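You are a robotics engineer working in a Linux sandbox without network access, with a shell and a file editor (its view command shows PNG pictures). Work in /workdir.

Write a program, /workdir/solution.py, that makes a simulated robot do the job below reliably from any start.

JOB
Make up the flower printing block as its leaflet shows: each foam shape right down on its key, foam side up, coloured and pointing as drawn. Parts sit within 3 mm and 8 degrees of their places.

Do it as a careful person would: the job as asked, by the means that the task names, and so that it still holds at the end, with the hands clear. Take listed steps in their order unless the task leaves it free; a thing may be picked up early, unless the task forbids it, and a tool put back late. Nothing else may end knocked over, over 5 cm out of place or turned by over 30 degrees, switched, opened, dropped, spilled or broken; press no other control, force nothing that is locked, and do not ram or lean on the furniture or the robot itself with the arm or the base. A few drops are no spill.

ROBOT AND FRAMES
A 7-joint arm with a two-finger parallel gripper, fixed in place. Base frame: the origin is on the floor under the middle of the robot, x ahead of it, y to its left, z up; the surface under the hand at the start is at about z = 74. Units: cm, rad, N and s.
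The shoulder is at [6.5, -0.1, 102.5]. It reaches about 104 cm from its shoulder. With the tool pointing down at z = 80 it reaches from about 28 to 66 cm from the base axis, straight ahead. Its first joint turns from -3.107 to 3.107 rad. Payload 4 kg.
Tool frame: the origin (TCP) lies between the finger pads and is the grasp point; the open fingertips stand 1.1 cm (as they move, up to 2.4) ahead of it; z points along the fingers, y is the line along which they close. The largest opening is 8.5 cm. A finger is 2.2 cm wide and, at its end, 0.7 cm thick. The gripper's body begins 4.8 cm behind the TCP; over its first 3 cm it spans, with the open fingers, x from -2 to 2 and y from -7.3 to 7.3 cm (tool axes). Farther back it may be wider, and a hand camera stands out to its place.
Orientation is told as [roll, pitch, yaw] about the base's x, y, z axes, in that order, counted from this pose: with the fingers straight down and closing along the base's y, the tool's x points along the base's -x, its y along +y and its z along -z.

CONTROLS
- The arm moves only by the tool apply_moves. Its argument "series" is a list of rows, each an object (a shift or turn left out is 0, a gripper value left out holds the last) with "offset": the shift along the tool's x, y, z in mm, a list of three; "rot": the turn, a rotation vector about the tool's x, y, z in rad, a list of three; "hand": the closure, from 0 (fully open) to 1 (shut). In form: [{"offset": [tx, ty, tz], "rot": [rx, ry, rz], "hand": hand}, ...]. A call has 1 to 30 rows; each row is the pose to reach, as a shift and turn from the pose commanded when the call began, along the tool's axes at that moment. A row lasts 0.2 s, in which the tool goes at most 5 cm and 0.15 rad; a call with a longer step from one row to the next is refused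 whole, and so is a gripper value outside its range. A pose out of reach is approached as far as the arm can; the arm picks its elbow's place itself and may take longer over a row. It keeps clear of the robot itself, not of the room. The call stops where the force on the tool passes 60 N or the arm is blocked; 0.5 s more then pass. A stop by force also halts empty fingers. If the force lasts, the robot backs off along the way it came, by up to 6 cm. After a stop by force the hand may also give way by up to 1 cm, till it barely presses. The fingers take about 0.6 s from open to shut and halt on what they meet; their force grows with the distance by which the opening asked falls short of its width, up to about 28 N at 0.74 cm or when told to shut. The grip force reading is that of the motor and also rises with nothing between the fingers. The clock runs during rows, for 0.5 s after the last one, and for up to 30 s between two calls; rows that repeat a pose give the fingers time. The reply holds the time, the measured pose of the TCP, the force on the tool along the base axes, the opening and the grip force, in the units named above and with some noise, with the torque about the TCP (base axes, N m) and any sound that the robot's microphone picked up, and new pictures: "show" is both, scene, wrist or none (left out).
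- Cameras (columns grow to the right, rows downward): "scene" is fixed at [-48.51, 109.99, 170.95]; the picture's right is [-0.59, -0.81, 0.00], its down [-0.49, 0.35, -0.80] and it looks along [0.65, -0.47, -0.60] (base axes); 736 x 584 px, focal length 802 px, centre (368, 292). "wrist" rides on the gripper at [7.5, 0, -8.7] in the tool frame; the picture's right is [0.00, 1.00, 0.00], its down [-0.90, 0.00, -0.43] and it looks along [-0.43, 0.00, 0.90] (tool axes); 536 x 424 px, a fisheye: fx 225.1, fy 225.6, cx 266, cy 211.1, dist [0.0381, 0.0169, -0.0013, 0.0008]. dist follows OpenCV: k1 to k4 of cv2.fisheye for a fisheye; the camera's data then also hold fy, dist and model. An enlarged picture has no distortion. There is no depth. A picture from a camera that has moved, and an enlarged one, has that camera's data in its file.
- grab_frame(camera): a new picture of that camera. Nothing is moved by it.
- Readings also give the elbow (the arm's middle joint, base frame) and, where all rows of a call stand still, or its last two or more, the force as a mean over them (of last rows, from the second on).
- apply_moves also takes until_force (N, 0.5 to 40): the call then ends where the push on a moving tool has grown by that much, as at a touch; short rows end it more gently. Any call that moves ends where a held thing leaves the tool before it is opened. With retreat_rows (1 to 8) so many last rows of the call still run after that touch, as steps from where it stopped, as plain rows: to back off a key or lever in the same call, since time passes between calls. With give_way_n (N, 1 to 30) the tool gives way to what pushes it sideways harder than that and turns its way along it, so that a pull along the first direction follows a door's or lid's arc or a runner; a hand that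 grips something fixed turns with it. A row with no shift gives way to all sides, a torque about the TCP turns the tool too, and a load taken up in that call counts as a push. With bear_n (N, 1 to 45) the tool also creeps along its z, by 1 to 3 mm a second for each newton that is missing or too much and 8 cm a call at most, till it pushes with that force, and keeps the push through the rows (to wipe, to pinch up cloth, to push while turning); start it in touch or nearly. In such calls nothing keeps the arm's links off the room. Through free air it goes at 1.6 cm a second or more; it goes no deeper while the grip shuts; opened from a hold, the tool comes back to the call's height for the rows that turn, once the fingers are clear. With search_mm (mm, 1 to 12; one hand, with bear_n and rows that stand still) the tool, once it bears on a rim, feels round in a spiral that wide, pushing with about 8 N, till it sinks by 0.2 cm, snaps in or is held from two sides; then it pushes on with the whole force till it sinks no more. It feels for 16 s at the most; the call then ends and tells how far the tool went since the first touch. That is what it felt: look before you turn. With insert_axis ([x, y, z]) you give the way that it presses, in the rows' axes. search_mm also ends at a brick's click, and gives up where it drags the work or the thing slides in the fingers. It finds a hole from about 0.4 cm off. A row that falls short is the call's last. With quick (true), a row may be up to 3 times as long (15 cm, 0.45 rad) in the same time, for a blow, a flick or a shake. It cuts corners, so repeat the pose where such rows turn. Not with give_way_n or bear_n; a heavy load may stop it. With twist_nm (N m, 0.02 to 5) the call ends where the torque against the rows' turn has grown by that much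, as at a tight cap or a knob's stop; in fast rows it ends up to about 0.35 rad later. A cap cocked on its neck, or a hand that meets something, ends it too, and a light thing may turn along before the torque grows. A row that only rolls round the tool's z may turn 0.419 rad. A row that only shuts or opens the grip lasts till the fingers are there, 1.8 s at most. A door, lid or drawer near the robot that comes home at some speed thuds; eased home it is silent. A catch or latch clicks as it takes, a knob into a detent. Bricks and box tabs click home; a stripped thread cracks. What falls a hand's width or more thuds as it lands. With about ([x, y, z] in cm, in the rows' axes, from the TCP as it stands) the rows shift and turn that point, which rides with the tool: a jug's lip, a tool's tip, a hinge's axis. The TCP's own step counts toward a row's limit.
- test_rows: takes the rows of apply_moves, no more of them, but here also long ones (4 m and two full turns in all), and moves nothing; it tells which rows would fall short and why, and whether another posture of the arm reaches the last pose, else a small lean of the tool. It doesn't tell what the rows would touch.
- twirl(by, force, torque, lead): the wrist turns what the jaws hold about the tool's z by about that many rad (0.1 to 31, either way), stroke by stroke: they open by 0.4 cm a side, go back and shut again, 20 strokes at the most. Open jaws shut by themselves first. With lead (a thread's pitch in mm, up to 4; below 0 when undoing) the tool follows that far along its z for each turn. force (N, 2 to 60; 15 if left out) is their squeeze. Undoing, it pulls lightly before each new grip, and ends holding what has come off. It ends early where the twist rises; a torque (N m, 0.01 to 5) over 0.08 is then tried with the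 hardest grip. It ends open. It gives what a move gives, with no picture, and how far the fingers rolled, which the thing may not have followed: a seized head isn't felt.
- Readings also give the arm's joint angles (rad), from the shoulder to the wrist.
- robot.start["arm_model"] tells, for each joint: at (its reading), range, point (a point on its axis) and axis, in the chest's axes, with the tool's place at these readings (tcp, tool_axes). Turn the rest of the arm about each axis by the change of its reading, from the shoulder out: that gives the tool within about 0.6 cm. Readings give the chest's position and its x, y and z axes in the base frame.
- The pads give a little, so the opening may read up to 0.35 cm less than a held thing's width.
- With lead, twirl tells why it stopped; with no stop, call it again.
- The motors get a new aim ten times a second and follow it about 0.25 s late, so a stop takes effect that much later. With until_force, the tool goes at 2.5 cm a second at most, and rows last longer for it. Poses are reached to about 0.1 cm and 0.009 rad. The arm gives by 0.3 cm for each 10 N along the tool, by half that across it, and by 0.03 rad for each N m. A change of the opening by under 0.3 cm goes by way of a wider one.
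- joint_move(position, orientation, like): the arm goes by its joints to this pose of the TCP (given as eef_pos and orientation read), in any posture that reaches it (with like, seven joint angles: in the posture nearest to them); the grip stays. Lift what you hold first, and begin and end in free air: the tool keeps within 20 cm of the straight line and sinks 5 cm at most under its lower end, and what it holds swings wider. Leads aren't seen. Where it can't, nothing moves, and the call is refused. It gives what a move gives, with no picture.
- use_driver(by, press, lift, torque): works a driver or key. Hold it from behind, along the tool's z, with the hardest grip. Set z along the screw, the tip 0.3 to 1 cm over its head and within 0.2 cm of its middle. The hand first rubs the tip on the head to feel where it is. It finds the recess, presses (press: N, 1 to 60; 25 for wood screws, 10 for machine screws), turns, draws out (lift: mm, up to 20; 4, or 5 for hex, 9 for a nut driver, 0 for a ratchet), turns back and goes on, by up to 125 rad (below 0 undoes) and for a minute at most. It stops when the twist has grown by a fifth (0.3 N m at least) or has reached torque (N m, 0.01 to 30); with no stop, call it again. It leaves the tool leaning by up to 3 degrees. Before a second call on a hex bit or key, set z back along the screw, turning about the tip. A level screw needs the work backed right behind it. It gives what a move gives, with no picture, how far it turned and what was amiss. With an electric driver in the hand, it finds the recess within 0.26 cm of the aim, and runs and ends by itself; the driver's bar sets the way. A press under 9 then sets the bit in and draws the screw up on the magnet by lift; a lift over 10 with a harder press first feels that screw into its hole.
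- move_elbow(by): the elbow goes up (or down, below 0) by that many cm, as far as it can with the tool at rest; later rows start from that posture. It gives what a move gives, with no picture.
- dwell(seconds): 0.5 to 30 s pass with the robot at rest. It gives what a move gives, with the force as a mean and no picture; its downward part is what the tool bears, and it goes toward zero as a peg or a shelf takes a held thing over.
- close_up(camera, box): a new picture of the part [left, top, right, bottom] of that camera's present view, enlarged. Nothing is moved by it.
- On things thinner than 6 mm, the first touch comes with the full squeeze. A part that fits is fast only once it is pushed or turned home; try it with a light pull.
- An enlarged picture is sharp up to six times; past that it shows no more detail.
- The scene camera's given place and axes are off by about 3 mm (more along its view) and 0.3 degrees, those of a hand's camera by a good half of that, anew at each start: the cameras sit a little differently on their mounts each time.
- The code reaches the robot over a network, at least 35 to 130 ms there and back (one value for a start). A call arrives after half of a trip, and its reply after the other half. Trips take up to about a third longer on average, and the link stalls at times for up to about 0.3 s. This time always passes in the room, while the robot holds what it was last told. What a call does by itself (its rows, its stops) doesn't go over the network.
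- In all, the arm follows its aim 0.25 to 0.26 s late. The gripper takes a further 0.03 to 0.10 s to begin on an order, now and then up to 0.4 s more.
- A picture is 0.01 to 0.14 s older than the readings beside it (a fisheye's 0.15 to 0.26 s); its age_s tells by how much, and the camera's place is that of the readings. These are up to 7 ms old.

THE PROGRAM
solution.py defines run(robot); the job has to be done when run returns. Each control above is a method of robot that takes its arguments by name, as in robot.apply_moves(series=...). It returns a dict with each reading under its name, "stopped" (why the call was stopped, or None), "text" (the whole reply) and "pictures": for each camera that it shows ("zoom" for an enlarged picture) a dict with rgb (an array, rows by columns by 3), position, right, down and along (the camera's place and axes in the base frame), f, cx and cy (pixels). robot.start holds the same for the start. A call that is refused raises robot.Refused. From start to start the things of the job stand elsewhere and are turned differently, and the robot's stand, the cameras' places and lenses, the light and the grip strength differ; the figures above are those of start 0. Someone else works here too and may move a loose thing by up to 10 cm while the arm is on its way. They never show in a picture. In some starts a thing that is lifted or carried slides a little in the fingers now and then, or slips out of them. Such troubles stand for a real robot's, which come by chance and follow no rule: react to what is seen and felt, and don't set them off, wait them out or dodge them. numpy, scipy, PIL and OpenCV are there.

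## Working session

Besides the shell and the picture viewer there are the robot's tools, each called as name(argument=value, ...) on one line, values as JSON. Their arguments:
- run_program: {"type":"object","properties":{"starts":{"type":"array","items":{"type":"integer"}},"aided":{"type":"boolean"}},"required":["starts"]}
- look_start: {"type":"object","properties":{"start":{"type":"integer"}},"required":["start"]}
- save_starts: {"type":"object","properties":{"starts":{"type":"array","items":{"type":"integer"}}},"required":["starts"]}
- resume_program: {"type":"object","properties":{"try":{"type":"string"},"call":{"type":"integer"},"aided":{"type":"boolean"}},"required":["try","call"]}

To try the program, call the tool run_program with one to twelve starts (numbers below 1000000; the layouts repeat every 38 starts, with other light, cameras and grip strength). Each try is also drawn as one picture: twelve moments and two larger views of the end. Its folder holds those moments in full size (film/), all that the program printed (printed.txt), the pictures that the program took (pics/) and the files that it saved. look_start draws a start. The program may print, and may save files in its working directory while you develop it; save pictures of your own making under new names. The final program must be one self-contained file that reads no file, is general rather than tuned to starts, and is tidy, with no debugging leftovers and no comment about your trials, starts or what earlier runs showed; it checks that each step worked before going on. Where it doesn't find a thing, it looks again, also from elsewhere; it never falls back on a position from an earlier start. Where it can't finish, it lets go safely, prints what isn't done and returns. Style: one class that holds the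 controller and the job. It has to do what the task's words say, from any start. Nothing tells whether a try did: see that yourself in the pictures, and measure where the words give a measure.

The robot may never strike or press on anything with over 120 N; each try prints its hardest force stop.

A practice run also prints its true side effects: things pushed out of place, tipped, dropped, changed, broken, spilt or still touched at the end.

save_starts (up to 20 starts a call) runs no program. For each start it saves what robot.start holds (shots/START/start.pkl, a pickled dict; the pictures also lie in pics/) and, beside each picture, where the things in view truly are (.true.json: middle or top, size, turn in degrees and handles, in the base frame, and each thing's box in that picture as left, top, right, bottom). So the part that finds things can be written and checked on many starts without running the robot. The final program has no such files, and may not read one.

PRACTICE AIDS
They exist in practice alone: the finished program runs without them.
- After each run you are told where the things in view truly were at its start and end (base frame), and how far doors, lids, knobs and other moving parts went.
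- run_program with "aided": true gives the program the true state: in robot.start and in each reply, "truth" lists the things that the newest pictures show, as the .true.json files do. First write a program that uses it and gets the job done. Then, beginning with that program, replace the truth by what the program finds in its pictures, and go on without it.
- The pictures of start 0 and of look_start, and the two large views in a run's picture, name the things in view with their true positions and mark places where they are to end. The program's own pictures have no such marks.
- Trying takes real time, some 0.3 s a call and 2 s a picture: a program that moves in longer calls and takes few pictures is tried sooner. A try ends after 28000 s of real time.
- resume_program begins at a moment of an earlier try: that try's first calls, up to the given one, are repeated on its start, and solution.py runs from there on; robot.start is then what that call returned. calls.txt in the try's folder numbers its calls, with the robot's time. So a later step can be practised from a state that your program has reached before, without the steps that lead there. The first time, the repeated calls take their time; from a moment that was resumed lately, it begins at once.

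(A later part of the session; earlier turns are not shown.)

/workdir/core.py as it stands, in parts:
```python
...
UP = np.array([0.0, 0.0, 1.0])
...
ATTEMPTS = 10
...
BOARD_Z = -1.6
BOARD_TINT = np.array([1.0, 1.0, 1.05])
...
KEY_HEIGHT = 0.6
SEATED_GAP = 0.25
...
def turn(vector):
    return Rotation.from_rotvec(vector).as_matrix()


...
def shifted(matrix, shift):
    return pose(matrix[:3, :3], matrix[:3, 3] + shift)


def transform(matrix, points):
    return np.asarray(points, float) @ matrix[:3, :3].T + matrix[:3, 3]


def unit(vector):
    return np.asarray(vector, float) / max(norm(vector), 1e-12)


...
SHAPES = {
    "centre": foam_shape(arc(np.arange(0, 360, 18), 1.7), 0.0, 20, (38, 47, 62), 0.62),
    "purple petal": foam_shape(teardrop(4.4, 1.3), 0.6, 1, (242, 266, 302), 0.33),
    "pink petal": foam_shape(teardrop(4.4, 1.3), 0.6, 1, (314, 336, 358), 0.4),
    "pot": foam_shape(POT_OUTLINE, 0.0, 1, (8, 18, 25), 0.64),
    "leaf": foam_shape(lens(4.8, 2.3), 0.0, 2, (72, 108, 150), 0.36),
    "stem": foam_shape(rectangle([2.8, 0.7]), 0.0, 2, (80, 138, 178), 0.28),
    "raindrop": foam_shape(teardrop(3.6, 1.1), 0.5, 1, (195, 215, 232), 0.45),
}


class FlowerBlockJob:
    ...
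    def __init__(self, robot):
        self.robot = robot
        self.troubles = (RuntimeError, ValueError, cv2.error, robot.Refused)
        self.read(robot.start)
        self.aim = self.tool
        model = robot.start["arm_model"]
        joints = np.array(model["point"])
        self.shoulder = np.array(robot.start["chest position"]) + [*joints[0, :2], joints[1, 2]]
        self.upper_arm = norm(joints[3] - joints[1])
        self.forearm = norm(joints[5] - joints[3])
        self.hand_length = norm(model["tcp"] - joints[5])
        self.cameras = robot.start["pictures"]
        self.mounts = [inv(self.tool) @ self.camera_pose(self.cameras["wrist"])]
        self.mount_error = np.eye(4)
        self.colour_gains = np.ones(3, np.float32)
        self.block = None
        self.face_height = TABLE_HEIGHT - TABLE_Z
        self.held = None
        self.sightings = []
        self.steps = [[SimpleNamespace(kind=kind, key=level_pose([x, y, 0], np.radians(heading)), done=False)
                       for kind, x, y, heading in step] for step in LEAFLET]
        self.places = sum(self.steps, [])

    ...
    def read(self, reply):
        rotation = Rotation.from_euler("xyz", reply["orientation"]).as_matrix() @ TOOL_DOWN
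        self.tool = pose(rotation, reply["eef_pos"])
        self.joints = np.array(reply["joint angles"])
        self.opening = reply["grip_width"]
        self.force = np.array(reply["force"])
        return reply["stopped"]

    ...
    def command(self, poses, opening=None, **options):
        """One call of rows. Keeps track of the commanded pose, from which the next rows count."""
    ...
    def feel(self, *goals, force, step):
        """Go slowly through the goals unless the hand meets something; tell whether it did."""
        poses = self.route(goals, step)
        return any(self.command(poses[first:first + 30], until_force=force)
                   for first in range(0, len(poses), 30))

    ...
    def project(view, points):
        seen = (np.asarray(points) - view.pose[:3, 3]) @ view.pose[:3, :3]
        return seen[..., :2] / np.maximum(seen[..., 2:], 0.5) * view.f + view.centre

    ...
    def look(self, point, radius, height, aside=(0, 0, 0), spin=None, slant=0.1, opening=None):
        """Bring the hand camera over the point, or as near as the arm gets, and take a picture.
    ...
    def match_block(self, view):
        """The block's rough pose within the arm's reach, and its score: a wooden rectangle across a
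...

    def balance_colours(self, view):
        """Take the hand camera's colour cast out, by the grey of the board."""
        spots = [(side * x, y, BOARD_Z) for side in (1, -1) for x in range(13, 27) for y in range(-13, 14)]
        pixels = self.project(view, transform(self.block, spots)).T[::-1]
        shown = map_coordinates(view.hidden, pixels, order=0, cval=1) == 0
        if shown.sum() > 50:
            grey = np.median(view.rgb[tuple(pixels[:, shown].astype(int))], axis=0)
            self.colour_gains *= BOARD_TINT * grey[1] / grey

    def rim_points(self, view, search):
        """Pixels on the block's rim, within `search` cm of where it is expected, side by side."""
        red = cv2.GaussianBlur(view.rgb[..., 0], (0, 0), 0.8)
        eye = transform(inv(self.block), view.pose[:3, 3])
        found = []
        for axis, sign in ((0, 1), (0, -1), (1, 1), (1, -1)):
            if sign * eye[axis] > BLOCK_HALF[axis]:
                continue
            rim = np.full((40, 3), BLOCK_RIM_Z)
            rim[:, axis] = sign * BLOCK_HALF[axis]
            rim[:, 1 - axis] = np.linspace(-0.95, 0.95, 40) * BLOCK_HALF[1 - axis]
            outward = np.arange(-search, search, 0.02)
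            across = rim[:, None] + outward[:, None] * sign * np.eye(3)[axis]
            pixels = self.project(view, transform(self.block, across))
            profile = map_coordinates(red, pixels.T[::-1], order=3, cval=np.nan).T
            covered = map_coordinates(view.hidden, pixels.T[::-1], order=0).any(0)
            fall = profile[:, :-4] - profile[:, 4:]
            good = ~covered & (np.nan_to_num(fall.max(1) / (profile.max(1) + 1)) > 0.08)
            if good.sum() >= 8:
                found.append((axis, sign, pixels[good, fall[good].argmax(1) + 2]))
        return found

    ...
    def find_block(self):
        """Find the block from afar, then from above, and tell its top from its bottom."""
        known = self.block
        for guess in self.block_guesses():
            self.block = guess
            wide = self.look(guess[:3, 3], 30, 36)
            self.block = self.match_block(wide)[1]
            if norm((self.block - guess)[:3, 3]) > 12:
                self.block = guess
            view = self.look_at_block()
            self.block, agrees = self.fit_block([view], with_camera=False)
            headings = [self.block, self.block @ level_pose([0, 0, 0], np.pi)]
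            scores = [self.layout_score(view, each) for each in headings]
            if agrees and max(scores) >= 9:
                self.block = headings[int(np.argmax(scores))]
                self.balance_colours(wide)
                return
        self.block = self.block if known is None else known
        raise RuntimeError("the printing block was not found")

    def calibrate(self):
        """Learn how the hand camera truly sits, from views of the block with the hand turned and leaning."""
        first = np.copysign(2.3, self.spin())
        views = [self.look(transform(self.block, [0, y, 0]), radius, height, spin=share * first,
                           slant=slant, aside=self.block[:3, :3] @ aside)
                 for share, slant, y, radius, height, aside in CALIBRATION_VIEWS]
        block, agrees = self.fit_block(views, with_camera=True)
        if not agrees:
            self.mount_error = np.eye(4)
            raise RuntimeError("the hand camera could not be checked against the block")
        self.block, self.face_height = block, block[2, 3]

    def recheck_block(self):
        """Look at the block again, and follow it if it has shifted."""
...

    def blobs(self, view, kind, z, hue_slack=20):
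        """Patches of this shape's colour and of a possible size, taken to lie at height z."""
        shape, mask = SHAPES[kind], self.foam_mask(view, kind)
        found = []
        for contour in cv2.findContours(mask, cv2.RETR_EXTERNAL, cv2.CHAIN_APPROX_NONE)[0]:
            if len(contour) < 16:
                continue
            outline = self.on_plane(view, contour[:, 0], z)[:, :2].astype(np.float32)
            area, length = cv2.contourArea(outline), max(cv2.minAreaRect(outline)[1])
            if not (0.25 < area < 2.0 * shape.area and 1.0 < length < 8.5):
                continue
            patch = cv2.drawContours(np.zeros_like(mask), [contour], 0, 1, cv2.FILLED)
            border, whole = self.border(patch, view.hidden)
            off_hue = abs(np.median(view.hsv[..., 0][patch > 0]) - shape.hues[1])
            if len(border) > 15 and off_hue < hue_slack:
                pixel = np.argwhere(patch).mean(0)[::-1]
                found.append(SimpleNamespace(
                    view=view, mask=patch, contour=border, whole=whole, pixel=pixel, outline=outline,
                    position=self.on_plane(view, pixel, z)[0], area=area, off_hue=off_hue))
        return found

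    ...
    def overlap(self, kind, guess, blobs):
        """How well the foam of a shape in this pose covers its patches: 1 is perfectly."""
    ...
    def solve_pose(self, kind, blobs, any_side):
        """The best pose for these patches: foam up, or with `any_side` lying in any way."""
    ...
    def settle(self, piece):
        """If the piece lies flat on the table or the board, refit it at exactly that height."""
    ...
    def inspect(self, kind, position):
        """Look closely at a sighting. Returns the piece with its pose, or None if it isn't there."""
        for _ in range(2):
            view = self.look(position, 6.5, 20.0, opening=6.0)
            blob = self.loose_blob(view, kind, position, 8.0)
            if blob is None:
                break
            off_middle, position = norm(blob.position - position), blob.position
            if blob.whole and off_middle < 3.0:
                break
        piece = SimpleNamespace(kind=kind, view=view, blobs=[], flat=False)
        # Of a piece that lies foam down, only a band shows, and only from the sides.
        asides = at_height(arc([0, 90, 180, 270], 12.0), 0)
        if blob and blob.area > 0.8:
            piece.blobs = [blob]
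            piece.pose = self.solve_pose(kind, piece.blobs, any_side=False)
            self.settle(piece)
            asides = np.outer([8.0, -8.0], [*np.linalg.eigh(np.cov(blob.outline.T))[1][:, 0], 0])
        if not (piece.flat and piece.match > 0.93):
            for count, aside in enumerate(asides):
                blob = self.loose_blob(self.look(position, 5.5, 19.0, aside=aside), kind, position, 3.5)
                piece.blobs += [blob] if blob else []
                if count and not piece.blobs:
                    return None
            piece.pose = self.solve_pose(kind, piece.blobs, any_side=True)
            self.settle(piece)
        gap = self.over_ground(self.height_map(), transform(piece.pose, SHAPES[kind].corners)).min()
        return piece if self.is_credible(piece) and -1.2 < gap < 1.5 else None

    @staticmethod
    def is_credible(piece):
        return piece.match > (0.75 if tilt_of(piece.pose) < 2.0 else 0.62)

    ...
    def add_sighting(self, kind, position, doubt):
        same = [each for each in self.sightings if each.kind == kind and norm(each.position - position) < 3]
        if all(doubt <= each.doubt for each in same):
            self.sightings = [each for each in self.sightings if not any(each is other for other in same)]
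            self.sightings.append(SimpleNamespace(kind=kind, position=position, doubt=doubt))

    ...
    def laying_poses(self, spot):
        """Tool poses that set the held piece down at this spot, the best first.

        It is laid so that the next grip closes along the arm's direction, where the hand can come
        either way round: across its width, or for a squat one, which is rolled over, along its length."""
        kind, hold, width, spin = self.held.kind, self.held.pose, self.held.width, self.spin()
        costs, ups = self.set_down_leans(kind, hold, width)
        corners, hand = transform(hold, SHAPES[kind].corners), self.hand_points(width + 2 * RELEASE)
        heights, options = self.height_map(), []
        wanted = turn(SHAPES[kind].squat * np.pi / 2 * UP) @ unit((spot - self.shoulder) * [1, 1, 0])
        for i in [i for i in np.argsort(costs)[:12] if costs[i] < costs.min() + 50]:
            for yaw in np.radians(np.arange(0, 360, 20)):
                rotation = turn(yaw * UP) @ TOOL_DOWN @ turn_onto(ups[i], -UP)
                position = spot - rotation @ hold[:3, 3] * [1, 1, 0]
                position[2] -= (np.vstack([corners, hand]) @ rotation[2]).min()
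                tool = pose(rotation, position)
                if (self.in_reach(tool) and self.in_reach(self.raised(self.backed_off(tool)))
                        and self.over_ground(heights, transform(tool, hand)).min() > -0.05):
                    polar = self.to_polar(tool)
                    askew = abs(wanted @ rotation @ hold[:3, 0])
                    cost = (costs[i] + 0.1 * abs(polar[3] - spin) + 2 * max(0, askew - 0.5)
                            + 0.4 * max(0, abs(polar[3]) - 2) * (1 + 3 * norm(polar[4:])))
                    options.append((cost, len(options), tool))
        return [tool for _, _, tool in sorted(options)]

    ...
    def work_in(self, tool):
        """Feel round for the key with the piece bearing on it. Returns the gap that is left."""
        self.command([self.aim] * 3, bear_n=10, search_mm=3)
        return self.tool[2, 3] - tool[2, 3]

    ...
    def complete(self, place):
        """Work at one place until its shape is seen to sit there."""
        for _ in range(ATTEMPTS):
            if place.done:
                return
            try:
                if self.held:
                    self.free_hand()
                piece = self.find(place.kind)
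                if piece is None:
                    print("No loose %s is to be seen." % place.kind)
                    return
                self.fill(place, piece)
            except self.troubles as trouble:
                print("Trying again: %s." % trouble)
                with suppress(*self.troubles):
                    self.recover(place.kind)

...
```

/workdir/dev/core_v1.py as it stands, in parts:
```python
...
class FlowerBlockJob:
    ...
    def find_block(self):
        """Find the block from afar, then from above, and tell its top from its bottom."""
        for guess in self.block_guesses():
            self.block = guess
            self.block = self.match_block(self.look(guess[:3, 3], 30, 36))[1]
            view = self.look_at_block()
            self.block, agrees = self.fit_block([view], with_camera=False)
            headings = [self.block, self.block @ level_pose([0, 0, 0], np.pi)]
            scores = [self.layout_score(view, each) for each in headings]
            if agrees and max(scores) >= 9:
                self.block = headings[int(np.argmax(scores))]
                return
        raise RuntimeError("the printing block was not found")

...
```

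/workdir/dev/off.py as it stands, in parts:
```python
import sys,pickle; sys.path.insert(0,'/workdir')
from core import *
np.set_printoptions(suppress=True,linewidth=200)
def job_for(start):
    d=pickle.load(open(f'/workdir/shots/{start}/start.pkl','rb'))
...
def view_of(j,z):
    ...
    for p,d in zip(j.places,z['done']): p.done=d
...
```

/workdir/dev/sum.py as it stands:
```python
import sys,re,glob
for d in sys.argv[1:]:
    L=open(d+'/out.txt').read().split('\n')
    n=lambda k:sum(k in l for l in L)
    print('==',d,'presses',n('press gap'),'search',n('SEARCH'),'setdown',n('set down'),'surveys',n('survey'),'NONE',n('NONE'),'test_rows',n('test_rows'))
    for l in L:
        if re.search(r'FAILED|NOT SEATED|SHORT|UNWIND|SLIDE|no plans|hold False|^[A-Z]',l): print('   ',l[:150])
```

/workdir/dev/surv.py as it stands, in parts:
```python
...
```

View /tmp/a.png

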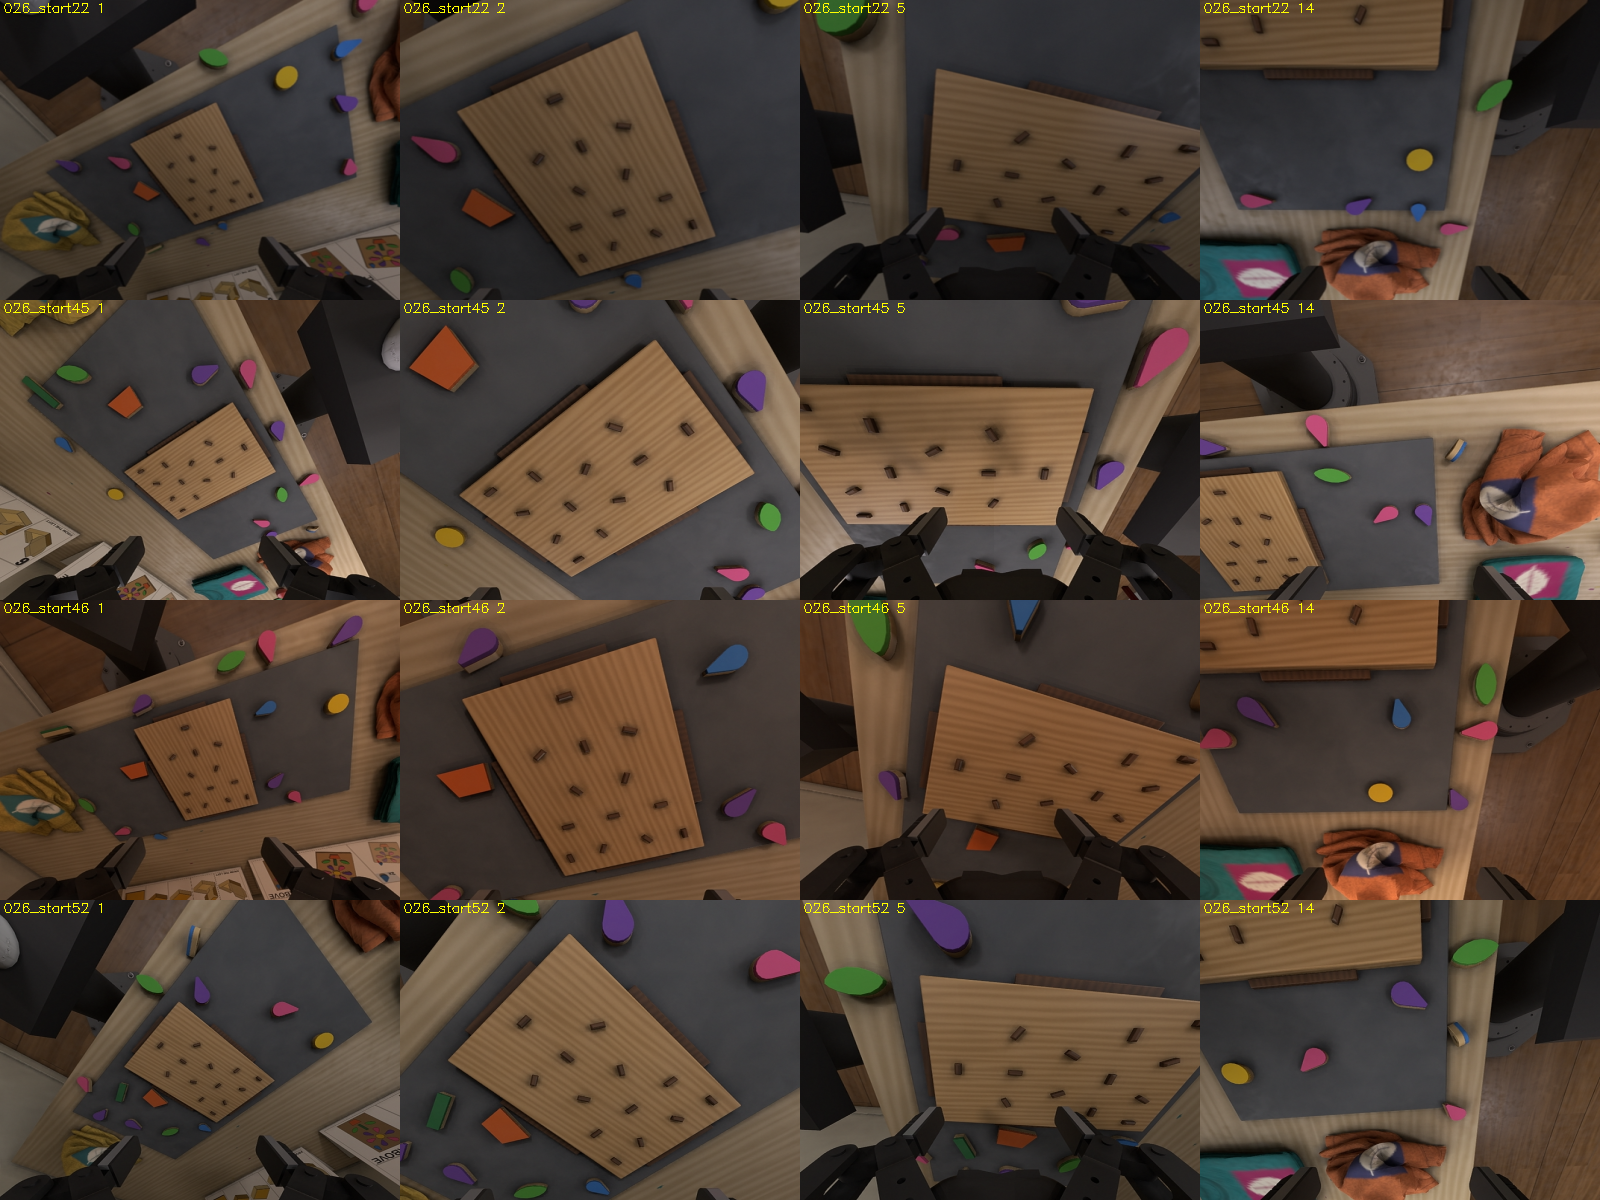

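```bash
cd /workdir && python - <<'E'
s=open('core.py').read()
def rep(a,b):
    global s
    assert s.count(a)==1,(s.count(a),a)
    s=s.replace(a,b)
a=s.index('    def balance_colours'); b=s.index('    def rim_points')
s=s[:a]+'''    def balance_colours(self, views):
        """Take the hand camera's colour cast out, by the grey of the board."""
        spots = [(side * x, y, BOARD_Z) for side in (1, -1) for x in range(13, 27) for y in range(-13, 14)]
        greys = []
        for view in views:
            pixels = self.project(view, transform(self.block, spots)).T[::-1]
            shown = map_coordinates(view.hidden, pixels, order=0, cval=1) == 0
            greys.extend(cv2.blur(view.rgb + 0.1, (5, 5))[tuple(pixels[:, shown].astype(int))])
        if len(greys) > 50:
            self.colour_gains *= BOARD_TINT * np.median([grey[1] / grey for grey in greys], axis=0)

'''+s[b:]
rep('''                self.balance_colours(wide)
''','')
rep('''            wide = self.look(guess[:3, 3], 30, 36)
            self.block = self.match_block(wide)[1]
''','''            self.block = self.match_block(self.look(guess[:3, 3], 30, 36))[1]
''')
rep('''        self.block, self.face_height = block, block[2, 3]
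''','''        self.block, self.face_height = block, block[2, 3]
        self.balance_colours(views)
''')
# vary the laying direction when attempts pile up
rep('''        self.held = None
        self.sightings = []
''','''        self.held = None
        self.attempt = 0
        self.sightings = []
''')
rep('''        wanted = turn(SHAPES[kind].squat * np.pi / 2 * UP) @ unit((spot - self.shoulder) * [1, 1, 0])
''','''        angle = SHAPES[kind].squat * np.pi / 2 + self.attempt // 3 * np.pi / 4
        across = turn(angle * UP) @ unit((spot - self.shoulder) * [1, 1, 0])
''')
rep("abs(wanted @ rotation","abs(across @ rotation")
rep('''        It is laid so that the next grip closes along the arm's direction, where the hand can come
        either way round: across its width, or for a squat one, which is rolled over, along its length."""
''','''        It is laid so that the next grip closes along the arm's direction, where the hand can come
        either way round: across its width, or for a squat one, which is rolled over, along its length.
        If that does not lead on, later attempts lay it in other directions."""
''')
rep('''        for _ in range(ATTEMPTS):
            if place.done:
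                return
''','''        for attempt in range(ATTEMPTS):
            if place.done:
                return
            self.attempt = attempt
''')
open('core.py','w').write(s)
E
cat > /tmp/t5.py <<'E'
import sys,pickle; sys.path.insert(0,'/workdir/dev')
from off import *
for d in ('026_start22','026_start45','026_start46','026_start52','013_start17','013_start2','013_start23','013_start26','018_start11'):
    L=pickle.load(open(f'runs/{d}/log.pkl','rb')); j=job_for(22); out=[]
    V=[view_of(j,L[i]) for i in range(3,14)]; j.block=L[16]['block']; j.balance_colours(V); H={}
    for z in L:
        if z['tag'].startswith('inspect'):
            k=z['tag'][8:]; v=view_of(j,z)
            for b in j.blobs(v,k,76,60):
                if b.area>.7*SHAPES[k].area and b.whole: H.setdefault(k,[]).append(np.median(v.hsv[b.mask>0],axis=0))
    print(d,j.colour_gains.round(2),{k[:4]:(np.round(np.percentile(np.array(h)[:,0],[0,100])).astype(int).tolist(),round(float(np.median(np.array(h)[:,1])),2)) for k,h in sorted(H.items())})
E
python /tmp/t5.py; sed -i 's/v=view_of(j,L\[1\]); j.block=L\[16\]\[.block.\]; j.balance_colours(v)/V=[view_of(j,L[i]) for i in range(3,14)]; j.block=L[16]["block"]; j.balance_colours(V)/' dev/surv.py; python dev/surv.py runs/026_start22 | cut -c1-600
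```

```text
026_start22 [1.   1.   0.98] {'cent': ([46, 46], 0.8), 'leaf': ([105, 109], 0.59), 'pink': ([335, 340], 0.6), 'pot': ([19, 19], 0.82), 'purp': ([265, 273], 0.56), 'rain': ([214, 216], 0.7), 'stem': ([132, 132], 0.57)}
026_start45 [0.96 1.   1.04] {'cent': ([45, 45], 0.82), 'leaf': ([105, 109], 0.6), 'pink': ([334, 339], 0.59), 'pot': ([18, 18], 0.78), 'purp': ([265, 269], 0.55), 'rain': ([214, 216], 0.68), 'stem': ([132, 132], 0.51)}
026_start46 [0.84 1.   1.17] {'cent': ([48, 48], 0.81), 'leaf': ([105, 109], 0.59), 'pink': ([335, 338], 0.6), 'pot': ([19, 19], 0.79), 'purp': ([264, 269], 0.56), 'rain': ([215, 216], 0.69), 'stem': ([107, 125], 0.6)}
026_start52 [0.99 1.   1.03] {'cent': ([45, 45], 0.81), 'leaf': ([106, 109], 0.59), 'pink': ([336, 339], 0.6), 'pot': ([18, 18], 0.77), 'purp': ([266, 270], 0.55), 'rain': ([215, 216], 0.69), 'stem': ([134, 135], 0.52)}
013_start17 [1.01 1.   0.95] {'rain': ([215, 216], 0.68), 'stem': ([136, 137], 0.52)}
013_start2 [1.05 1.   1.  ] {'purp': ([268, 271], 0.56), 'rain': ([214, 215], 0.71)}
013_start23 [1.02 1.   0.99] {'cent': ([44, 45], 0.8), 'rain': ([216, 216], 0.67), 'stem': ([135, 137], 0.52)}
013_start26 [0.99 1.   1.01] {'pink': ([337, 339], 0.61), 'purp': ([266, 267], 0.55), 'rain': ([215, 216], 0.69)}
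018_start11 [1.09 1.   0.92] {'cent': ([44, 44], 0.81), 'leaf': ([107, 109], 0.6), 'pink': ([339, 339], 0.62), 'pot': ([18, 18], 0.79), 'rain': ([215, 215], 0.68), 'stem': ([135, 135], 0.54)}
runs/026_start22 20 cent [-21, -12] 0.1; leaf [-11, -20] 0.1; leaf [24, 8] 0.2; leaf [25, 18] 1.4; pink [-28, 12] 0.1; pink [14, -11] 0.2; pink [-33, -17] 0.4; pot [14, -2] 0.1; pot [9, -3] 3.0; pot [9, 4] 3.7; pot [-39, -13] 3.7; pot [9, 1] 3.8; purp [-29, -3] 0.1; purp [23, -15] 0.3; purp [11, 21] 0.3; rain [-30, -12] 0.1; rain [3, 17] 0.2; stem [25, 18] 2.3
runs/026_start22 175 leaf [25, 18] 1.2; pink [7, 4] 2.8; pink [-42, 13] 3.2; pot [21, -3] 0.1; pot [-38, 1] 2.9; pot [-35, 3] 2.9; pot [-42, 3] 3.0; pot [8, 10] 3.1; purp [-39, -4] 4.0; rain [-30, -12] 0.1; rain [3, 17] 0.2; stem [25, 18] 2.3
```

```bash
cd /workdir && python - <<'E'
s=open('core.py').read()
def rep(a,b):
    global s
    assert s.count(a)==1,(s.count(a),a)
    s=s.replace(a,b)
rep("(80, 138, 178)","(80, 130, 178)")
rep("hue_slack=20","hue_slack=25")
rep('''(195, 215, 232), 0.45),
}
''','''(195, 215, 232), 0.45),
}
ALIKE_IN_COLOUR = {"leaf": "stem", "stem": "leaf"}
''')
rep('''            piece.pose = self.solve_pose(kind, piece.blobs, any_side=True)
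            self.settle(piece)
''','''            piece.pose = self.solve_pose(kind, piece.blobs, any_side=True)
            self.settle(piece)
            rival = ALIKE_IN_COLOUR.get(kind)
            if rival and piece.match < self.overlap(
                    rival, self.solve_pose(rival, piece.blobs, any_side=True), piece.blobs):
                self.add_sighting(rival, position, 1.0)
                return None
''')
open('core.py','w').write(s)
E
awk 'length>110{print FILENAME": "FNR}' core.py; cat core.py dev/hook.py > solution.py && python -c "import solution" && cp core.py dev/core_v6.py
```

```text
(no output)
```

run_program(starts=[45,46,52,22,13,127])

```text
start 45: the program ran to its end; ended at 756 s after 512 calls; force stops 0; side effects: none; picture: runs/027_start45/film.png
truly, at the start (base frame, cm): flower centre middle [67.4, -3.7, 74.6], turned 83.0 degrees; pink petal middle [29.7, -9.6, 74.6], turned -110.0 degrees; purple petal middle [44.7, 30.1, 75.5], turned -166.0 degrees; pink petal middle [44.1, 24.1, 75.5], turned 124.0 degrees; purple petal middle [35.6, -13.6, 75.5], turned -11.0 degrees; pink petal middle [29.2, 17.8, 74.6], turned -174.0 degrees; purple petal middle [29.8, 2.7, 74.6], turned -101.0 degrees; flower stem middle [59.7, -26.5, 75.5], turned -87.0 degrees; leaf shape middle [36.0, 18.0, 75.5], turned -105.0 degrees; leaf shape middle [52.9, -25.4, 75.5], turned 144.0 degrees; pot shape middle [49.5, -17.1, 75.5], turned -178.0 degrees; raindrop shape middle [33.7, 35.0, 74.8], turned -36.0 degrees; raindrop shape middle [65.7, -18.5, 74.6], turned -99.0 degrees; yellow t-shirt middle [45.0, -38.4, 77.2], its own corners (two of the hem, then the upper outer ends) [[41.8, -36.2, 74.1], [41.8, -38.1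, 74.3], [46.6, -47.4, 74.1], [38.6, -32.2, 74.6]], the middle of its top edge [56.2, -35.0, 74.4], 21% lying open
truly, at the end (base frame, cm): flower centre middle [51.7, 1.7, 77.1], turned 90.0 degrees; pink petal middle [55.8, 4.0, 77.1], turned 30.0 degrees; purple petal middle [51.7, 6.5, 77.1], turned 90.0 degrees; pink petal middle [51.6, -3.1, 77.1], turned -90.0 degrees; purple petal middle [55.8, -0.7, 77.1], turned -30.0 degrees; pink petal middle [47.6, 4.1, 77.1], turned 150.0 degrees; purple petal middle [47.5, -0.7, 77.1], turned -151.0 degrees; flower stem middle [42.1, 1.8, 77.1], turned 179.0 degrees; leaf shape middle [41.7, -2.8, 77.1], turned -60.0 degrees; leaf shape middle [41.7, 6.4, 77.1], turned -121.0 degrees; pot shape middle [36.6, 1.8, 77.1], turned -90.0 degrees; raindrop shape middle [57.2, -5.4, 77.1], turned 179.0 degrees; raindrop shape middle [57.4, 8.6, 77.1], turned 180.0 degrees; printing block middle [46.9, 1.7, 76.0], turned -90.0 degrees; work board middle [46.8, 1.6, 74.8], turned -91.0 degrees
All shapes are on their keys.
[756s c512] END [1.26 1.01 1.08]

start 46: the program ran to its end; ended at 732 s after 524 calls; force stops 0; side effects: none; picture: runs/027_start46/film.png
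truly, at the start (base frame, cm): flower centre middle [9.3, 56.2, 75.5], turned 92.0 degrees; pink petal middle [59.2, 32.0, 75.5], turned 140.0 degrees; purple petal middle [0.3, 49.5, 74.6], turned 162.0 degrees; pink petal middle [6.9, 40.5, 74.6], turned -132.0 degrees; purple petal middle [24.3, 26.2, 75.3], turned 163.0 degrees; pink petal middle [29.6, 64.3, 75.5], turned -112.0 degrees; purple petal middle [27.6, 57.3, 75.5], turned -2.0 degrees; flower stem middle [36.2, 13.1, 74.7], turned -50.0 degrees; leaf shape middle [11.1, 36.4, 74.6], turned -34.0 degrees; leaf shape middle [53.3, 22.1, 75.5], turned 50.0 degrees; pot shape middle [38.4, 29.5, 75.5], turned 133.0 degrees; raindrop shape middle [15.5, 45.7, 75.5], turned 146.0 degrees; raindrop shape middle [57.4, 41.7, 74.6], turned -83.0 degrees; yellow t-shirt middle [59.0, 11.8, 77.2], its own corners (two of the hem, then the upper outer ends) [[55.2, 11.0, 74.1], [56.5, 9.6, 74.3], [66.5, 6.5, 74.1], [50.1, 11.6, 74.6]], the middle of its top edge [64.5, 22.0, 74.4], 21% lying open; printing block middle [32.2, 42.1, 76.0], turned -45.0 degrees; work board middle [32.2, 42.1, 74.8], turned -45.0 degrees
truly, at the end (base frame, cm): flower centre middle [35.2, 45.5, 77.1], turned 135.0 degrees; pink petal middle [36.4, 50.1, 77.1], turned 75.0 degrees; purple petal middle [31.8, 48.9, 77.1], turned 134.0 degrees; pink petal middle [38.6, 42.2, 77.1], turned -45.0 degrees; purple petal middle [34.0, 40.9, 77.1], turned -105.0 degrees; pink petal middle [30.6, 44.3, 77.1], turned -165.0 degrees; purple petal middle [39.8, 46.8, 77.1], turned 15.0 degrees; flower stem middle [28.4, 38.7, 77.1], turned -136.0 degrees; leaf shape middle [31.4, 35.2, 77.1], turned -15.0 degrees; leaf shape middle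 [24.9, 41.7, 77.1], turned 105.0 degrees; pot shape middle [24.5, 34.8, 77.1], turned -45.0 degrees; raindrop shape middle [34.2, 54.4, 77.1], turned -135.0 degrees; raindrop shape middle [44.1, 44.6, 77.1], turned -135.0 degrees; printing block middle [31.8, 42.1, 76.0], turned -45.0 degrees; work board middle [31.9, 42.1, 74.8], turned -45.0 degrees
Trying again: the centre is no longer where it was.
All shapes are on their keys.
[732s c524] END [1.   0.85 0.99]

start 52: the program ran to its end; ended at 719 s after 502 calls; force stops 0; side effects: none; picture: runs/027_start52/film.png
truly, at the start (base frame, cm): flower centre middle [59.7, 23.2, 75.5], turned 51.0 degrees; pink petal middle [30.3, -17.2, 75.2], turned 142.0 degrees; purple petal middle [36.0, 14.8, 75.5], turned -32.0 degrees; pink petal middle [30.5, 32.7, 75.2], turned 131.0 degrees; purple petal middle [45.5, -21.6, 75.5], turned 177.0 degrees; pink petal middle [49.1, 22.1, 75.5], turned -140.0 degrees; purple petal middle [37.5, -23.5, 75.5], turned -92.0 degrees; flower stem middle [37.6, -13.9, 75.5], turned 109.0 degrees; leaf shape middle [28.8, 10.3, 74.6], turned 10.0 degrees; leaf shape middle [54.1, -17.7, 75.5], turned 65.0 degrees; pot shape middle [44.3, -10.7, 75.5], turned -14.0 degrees; raindrop shape middle [30.2, 19.8, 74.8], turned 113.0 degrees; raindrop shape middle [60.0, -10.6, 75.5], turned -174.0 degrees; orange t-shirt middle [42.5, 44.4, 77.2], its own corners (two of the hem, then the upper outer ends) [[45.7, 42.3, 74.1], [45.7, 44.2, 74.3], [40.9, 53.5, 74.1], [48.9, 38.3, 74.6]], the middle of its top edge [31.3, 41.0, 74.4], 21% lying open
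truly, at the end (base frame, cm): flower centre middle [52.3, 2.0, 77.1], turned 90.0 degrees; pink petal middle [56.4, 4.4, 77.1], turned 30.0 degrees; purple petal middle [56.4, -0.4, 77.1], turned -30.0 degrees; pink petal middle [48.2, 4.4, 77.1], turned 150.0 degrees; purple petal middle [52.3, 6.8, 77.1], turned 90.0 degrees; pink petal middle [52.3, -2.8, 77.1], turned -89.0 degrees; purple petal middle [48.1, -0.4, 77.1], turned -150.0 degrees; flower stem middle [42.6, 2.0, 77.1], turned 180.0 degrees; leaf shape middle [42.3, -2.6, 77.1], turned -60.0 degrees; leaf shape middle [42.2, 6.5, 77.1], turned 60.0 degrees; pot shape middle [37.2, 1.9, 77.1], turned -90.0 degrees; raindrop shape middle [57.9, -5.0, 77.1], turned 180.0 degrees; raindrop shape middle [57.9, 9.0, 77.1], turned -180.0 degrees; printing block middle [47.5, 2.0, 76.0], turned -90.0 degrees; work board middle [47.5, 2.0, 74.8], turned -90.0 degrees; yellow t-shirt middle [45.0, -38.4, 77.2], its own corners (two of the hem, then the upper outer ends) [[41.8, -36.2, 74.1], [41.8, -38.1, 74.3], [46.6, -47.4, 74.1], [38.6, -32.2, 74.6]], the middle of its top edge [56.2, -35.0, 74.4], 21% lying open
All shapes are on their keys.
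[719s c502] END [1.27 0.95 1.02]

start 22: the program ran to its end; ended at 688 s after 478 calls; force stops 0; side effects: none; picture: runs/027_start22/film.png
truly, at the start (base frame, cm): flower centre middle [35.9, 27.8, 75.5], turned -89.0 degrees; pink petal middle [36.8, -6.6, 75.5], turned 33.0 degrees; purple petal middle [44.4, 35.8, 75.5], turned 36.0 degrees; pink petal middle [59.3, 35.0, 75.5], turned -3.0 degrees; purple petal middle [32.6, -16.5, 75.5], turned 34.0 degrees; pink petal middle [29.7, 40.8, 74.6], turned 7.0 degrees; purple petal middle [68.8, -3.7, 74.6], turned -156.0 degrees; flower stem middle [65.4, -17.8, 74.7], turned -81.0 degrees; leaf shape middle [27.6, 18.9, 74.6], turned -132.0 degrees; leaf shape middle [55.2, -17.0, 75.5], turned 165.0 degrees; pot shape middle [45.9, -6.8, 75.5], turned 22.0 degrees; raindrop shape middle [35.7, 37.1, 75.5], turned -89.0 degrees; raindrop shape middle [64.8, 4.1, 75.2], turned -177.0 degrees; printing block middle [47.5, 7.0, 76.0], turned -90.0 degrees; work board middle [47.5, 7.0, 74.8], turned -90.0 degrees; orange t-shirt middle [42.5, 49.4, 77.2], its own corners (two of the hem, then the upper outer ends) [[45.7, 47.3, 74.1], [45.7, 49.2, 74.3], [40.9, 58.5, 74.1], [48.9, 43.3, 74.6]], the middle of its top edge [31.3, 46.0, 74.4], 21% lying open
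truly, at the end (base frame, cm): flower centre middle [52.3, 7.1, 77.1], turned -90.0 degrees; pink petal middle [56.4, 9.4, 77.1], turned 30.0 degrees; purple petal middle [56.4, 4.7, 77.1], turned -30.0 degrees; pink petal middle [52.3, 2.3, 77.1], turned -90.0 degrees; purple petal middle [52.3, 11.9, 77.1], turned 91.0 degrees; pink petal middle [48.1, 9.5, 77.1], turned 150.0 degrees; purple petal middle [48.1, 4.7, 77.1], turned -150.0 degrees; flower stem middle [42.7, 7.1, 77.1], turned 0.0 degrees; leaf shape middle [42.3, 2.5, 77.1], turned -60.0 degrees; leaf shape middle [42.3, 11.7, 77.1], turned -120.0 degrees; pot shape middle [37.2, 7.1, 77.1], turned -90.0 degrees; raindrop shape middle [57.9, 0.1, 77.1], turned -180.0 degrees; raindrop shape middle [57.9, 14.1, 77.1], turned 180.0 degrees; printing block middle [47.5, 7.1, 76.0], turned -90.0 degrees; work board middle [47.5, 7.0, 74.8], turned -90.0 degrees
All shapes are on their keys.
[688s c478] END [1.09 0.98 1.03]

start 13: the program ran to its end; ended at 724 s after 501 calls; force stops 0; side effects: none; picture: runs/027_start13/film.png
truly, at the start (base frame, cm): flower centre middle [22.2, 40.6, 74.6], turned 179.0 degrees; pink petal middle [66.5, 42.7, 75.5], turned -81.0 degrees; purple petal middle [15.8, 44.3, 74.6], turned -15.0 degrees; pink petal middle [33.4, 69.0, 75.5], turned 136.0 degrees; purple petal middle [48.0, 15.1, 75.1], turned 77.0 degrees; pink petal middle [14.1, 57.5, 75.5], turned 21.0 degrees; purple petal middle [26.4, 58.3, 75.5], turned -76.0 degrees; flower stem middle [60.7, 46.6, 75.5], turned 101.0 degrees; leaf shape middle [11.9, 51.9, 74.6], turned -39.0 degrees; leaf shape middle [62.5, 34.6, 75.5], turned -88.0 degrees; pot shape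 middle [48.6, 38.9, 75.5], turned 31.0 degrees; raindrop shape middle [10.7, 64.9, 74.8], turned 61.0 degrees; raindrop shape middle [53.7, 45.8, 75.5], turned 92.0 degrees; printing block middle [39.2, 49.1, 76.0], turned -45.0 degrees; work board middle [39.2, 49.1, 74.8], turned -45.0 degrees; yellow t-shirt middle [66.0, 18.8, 77.2], its own corners (two of the hem, then the upper outer ends) [[62.2, 18.1, 74.1], [63.6, 16.7, 74.3], [73.5, 13.5, 74.1], [57.2, 18.6, 74.6]], the middle of its top edge [71.5, 29.1, 74.4], 21% lying open
truly, at the end (base frame, cm): flower centre middle [42.6, 52.5, 77.1], turned -45.0 degrees; pink petal middle [38.0, 51.2, 77.1], turned -165.0 degrees; purple petal middle [39.2, 55.8, 77.1], turned 135.0 degrees; pink petal middle [43.8, 57.1, 77.1], turned 75.0 degrees; purple petal middle [41.3, 47.8, 77.1], turned -104.0 degrees; pink petal middle [46.0, 49.1, 77.1], turned -45.0 degrees; purple petal middle [47.2, 53.8, 77.1], turned 15.0 degrees; flower stem middle [35.8, 45.7, 77.1], turned -135.0 degrees; leaf shape middle [38.8, 42.2, 77.1], turned -15.0 degrees; leaf shape middle [32.3, 48.6, 77.1], turned -75.0 degrees; pot shape middle [31.9, 41.7, 77.1], turned -45.0 degrees; raindrop shape middle [51.5, 51.5, 77.1], turned -134.0 degrees; raindrop shape middle [41.5, 61.4, 77.1], turned -135.0 degrees; printing block middle [39.2, 49.1, 76.0], turned -45.0 degrees; work board middle [39.2, 49.1, 74.8], turned -45.0 degrees
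All shapes are on their keys.
[724s c501] END [0.86 0.74 1.12]

start 127: the program ran to its end; ended at 729 s after 508 calls; force stops 0; side effects: none; picture: runs/027_start127/film.png
truly, at the start (base frame, cm): flower centre middle [22.2, 40.6, 74.6], turned 179.0 degrees; pink petal middle [66.5, 42.7, 75.5], turned -81.0 degrees; purple petal middle [15.8, 44.3, 74.6], turned -15.0 degrees; pink petal middle [33.4, 69.0, 75.5], turned 136.0 degrees; purple petal middle [48.0, 15.1, 75.1], turned 77.0 degrees; pink petal middle [14.1, 57.5, 75.5], turned 21.0 degrees; purple petal middle [26.4, 58.3, 75.5], turned -76.0 degrees; flower stem middle [60.7, 46.6, 75.5], turned 101.0 degrees; leaf shape middle [11.9, 51.9, 74.6], turned -39.0 degrees; leaf shape middle [62.5, 34.6, 75.5], turned -88.0 degrees; pot shape middle [48.6, 38.9, 75.5], turned 31.0 degrees; raindrop shape middle [10.7, 64.9, 74.8], turned 61.0 degrees; raindrop shape middle [53.7, 45.8, 75.5], turned 92.0 degrees; yellow t-shirt middle [66.0, 18.8, 77.2], its own corners (two of the hem, then the upper outer ends) [[62.2, 18.1, 74.1], [63.6, 16.7, 74.3], [73.5, 13.5, 74.1], [57.2, 18.6, 74.6]], the middle of its top edge [71.5, 29.1, 74.4], 21% lying open
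truly, at the end (base frame, cm): flower centre middle [42.5, 52.6, 77.1], turned -45.0 degrees; pink petal middle [37.9, 51.3, 77.1], turned -165.0 degrees; purple petal middle [39.1, 55.9, 77.1], turned 135.0 degrees; pink petal middle [46.0, 49.2, 77.1], turned -45.0 degrees; purple petal middle [41.3, 47.9, 77.1], turned -104.0 degrees; pink petal middle [43.8, 57.2, 77.1], turned 75.0 degrees; purple petal middle [47.2, 53.8, 77.1], turned 15.0 degrees; flower stem middle [35.8, 45.7, 77.1], turned -135.0 degrees; leaf shape middle [32.2, 48.7, 77.1], turned -75.0 degrees; leaf shape middle [38.7, 42.3, 77.1], turned -15.0 degrees; pot shape middle [31.9, 41.9, 77.1], turned -45.0 degrees; raindrop shape middle [51.5, 51.6, 77.1], turned -135.0 degrees; raindrop shape middle [41.5, 61.4, 77.1], turned -135.0 degrees; printing block middle [39.2, 49.2, 76.0], turned -45.0 degrees; work board middle [39.2, 49.2, 74.8], turned -45.0 degrees
Trying again: the pink petal is no longer where it was.
All shapes are on their keys.
[729s c508] END [1.02 0.89 1.11]
```

```bash
cd /workdir && python dev/sum.py runs/027_* && grep -h -B2 -A3 "SEARCH" runs/027_*/out.txt | cut -c1-170 | grep -v "search:"
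```

```text
== runs/027_start127 presses 21 search 0 setdown 4 surveys 2 NONE 0 test_rows 0
    Trying again: the pink petal is no longer where it was.
    All shapes are on their keys.
== runs/027_start13 presses 21 search 0 setdown 4 surveys 2 NONE 0 test_rows 0
    All shapes are on their keys.
== runs/027_start22 presses 15 search 0 setdown 3 surveys 2 NONE 0 test_rows 0
    All shapes are on their keys.
== runs/027_start45 presses 13 search 4 setdown 5 surveys 2 NONE 0 test_rows 0
    All shapes are on their keys.
== runs/027_start46 presses 17 search 1 setdown 5 surveys 2 NONE 0 test_rows 0
    Trying again: the centre is no longer where it was.
    All shapes are on their keys.
== runs/027_start52 presses 16 search 0 setdown 5 surveys 1 NONE 0 test_rows 0
    All shapes are on their keys.
[118s c82]   press gap 0.44 [ 0.02 -0.02] [-1.1  0.4  0.4]
[131s c83]   SEARCH gap -0.19 [-0.43 -0.32] [-0.1  0.1 -0.3]
[142s c92]   block moved [ 0.23 -0.29] -0.37
[142s c92]   check purple petal [-0.038, -0.093, -0.102, 0.028, 0.008] pic 33
[149s c98] inspect purple petal [-28.1  -2.8  -1. ] tilt 0 flat True match 0.98 pic 36 
--
[267s c179]   press gap 0.41 [0. 0.] [-0.9 -0.9  0.7]
[285s c180]   SEARCH gap -0.15 [0.   0.03] [-2.9  0.3  6.8]
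[296s c189]   block moved [ 0.18 -0.17] 0.13
[296s c189]   check pink petal [-0.142, 0.164, -0.04, 0.013, 0.009] pic 61
[303s c195] inspect pink petal [ 11.3 -17.2  -1.9] tilt 0 flat True match 0.97 pic 64 
--
[352s c228]   press gap 0.65 [ 0.06 -0.06] [-0.3  0.4  0.9]
[358s c229]   SEARCH gap 0.00 [0.26 0.18] [0.4 0.2 1. ]
[369s c238]   block moved [-0.18  0.16] -0.1
[369s c238]   check pink petal [-0.012, -0.063, -0.122, 0.004, 0.01] pic 75
[371s c240] inspect pink petal [-15.9 -18.2  -1.8] tilt 0 flat True match 0.99 pic 78 
--
[705s c483]   press gap 0.42 [ 0.02 -0.02] [-0.7 -0.5  0.2]
[723s c484]   SEARCH gap -0.22 [-0.42  0.12] [ 0.2 -1.3  7.9]
[734s c493]   block moved [-0.07 -0.39] 0.23
[734s c493]   check raindrop [0.049, 0.007, -0.112, -0.005, 0.012] pic 151
[741s c499]   check raindrop [-0.039, 0.015, 0.026, 0.0, 0.032] pic 154
--
[587s c423]   press gap 0.29 [-0.05 -0.02] [-0.1 -0.4 -0.1]
[605s c424]   SEARCH gap -0.25 [-0.44 -0.06] [ 6.  -0.4  8.1]
[615s c433]   block moved [-0.21 -0.26] -0.0
[615s c433]   check stem [0.008, 0.02, -0.037, -0.015, 0.007] pic 133
[621s c439]   check pot [-0.01, -0.025, -0.073, 0.005, 0.013] pic 136
```

View /workdir/runs/027_start45/film.png

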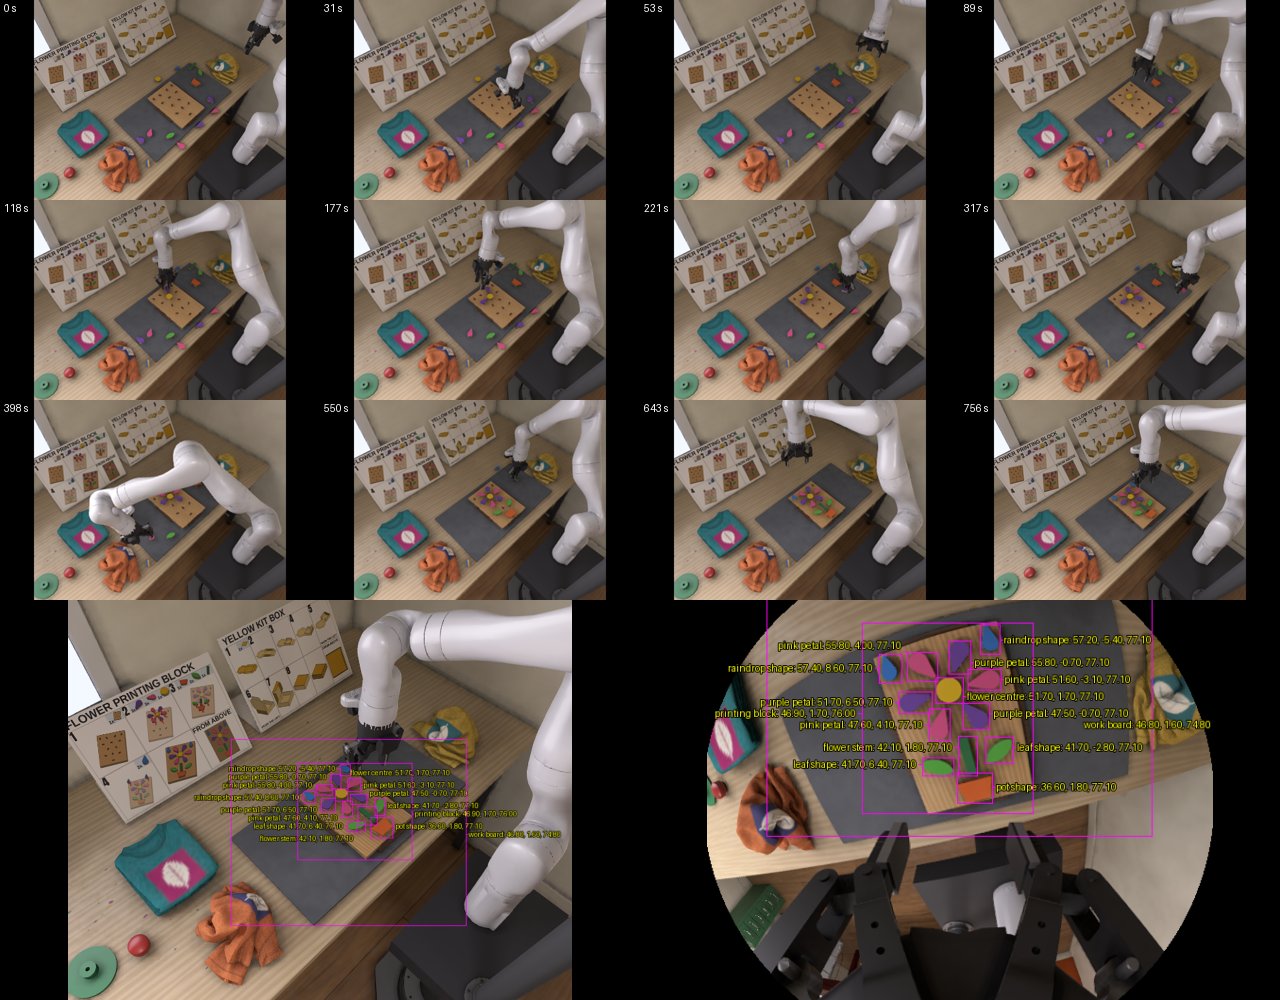

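```bash
cd /workdir && python - <<'E'
s=open('core.py').read()
def rep(a,b):
    global s
    assert s.count(a)==1,(s.count(a),a)
    s=s.replace(a,b)
rep('''        """Feel round for the key with the piece bearing on it. Returns the gap that is left."""
        self.command([self.aim] * 3, bear_n=10, search_mm=3)
''','''        """Push a piece that has caught its key on home, or else feel round for the key with the piece
        bearing on it. Returns the gap that is left."""
        if self.tool[2, 3] - tool[2, 3] < KEY_HEIGHT - 0.1:
            self.feel(shifted(tool, -0.4 * UP), force=12.0, step=0.1)
        if self.tool[2, 3] - tool[2, 3] > SEATED_GAP:
            self.command([self.aim] * 3, bear_n=10, search_mm=3)
''')
open('core.py','w').write(s)
E
cat core.py dev/hook.py > solution.py && python -c "import solution" && cp core.py dev/core_v7.py
```

```text
(no output)
```

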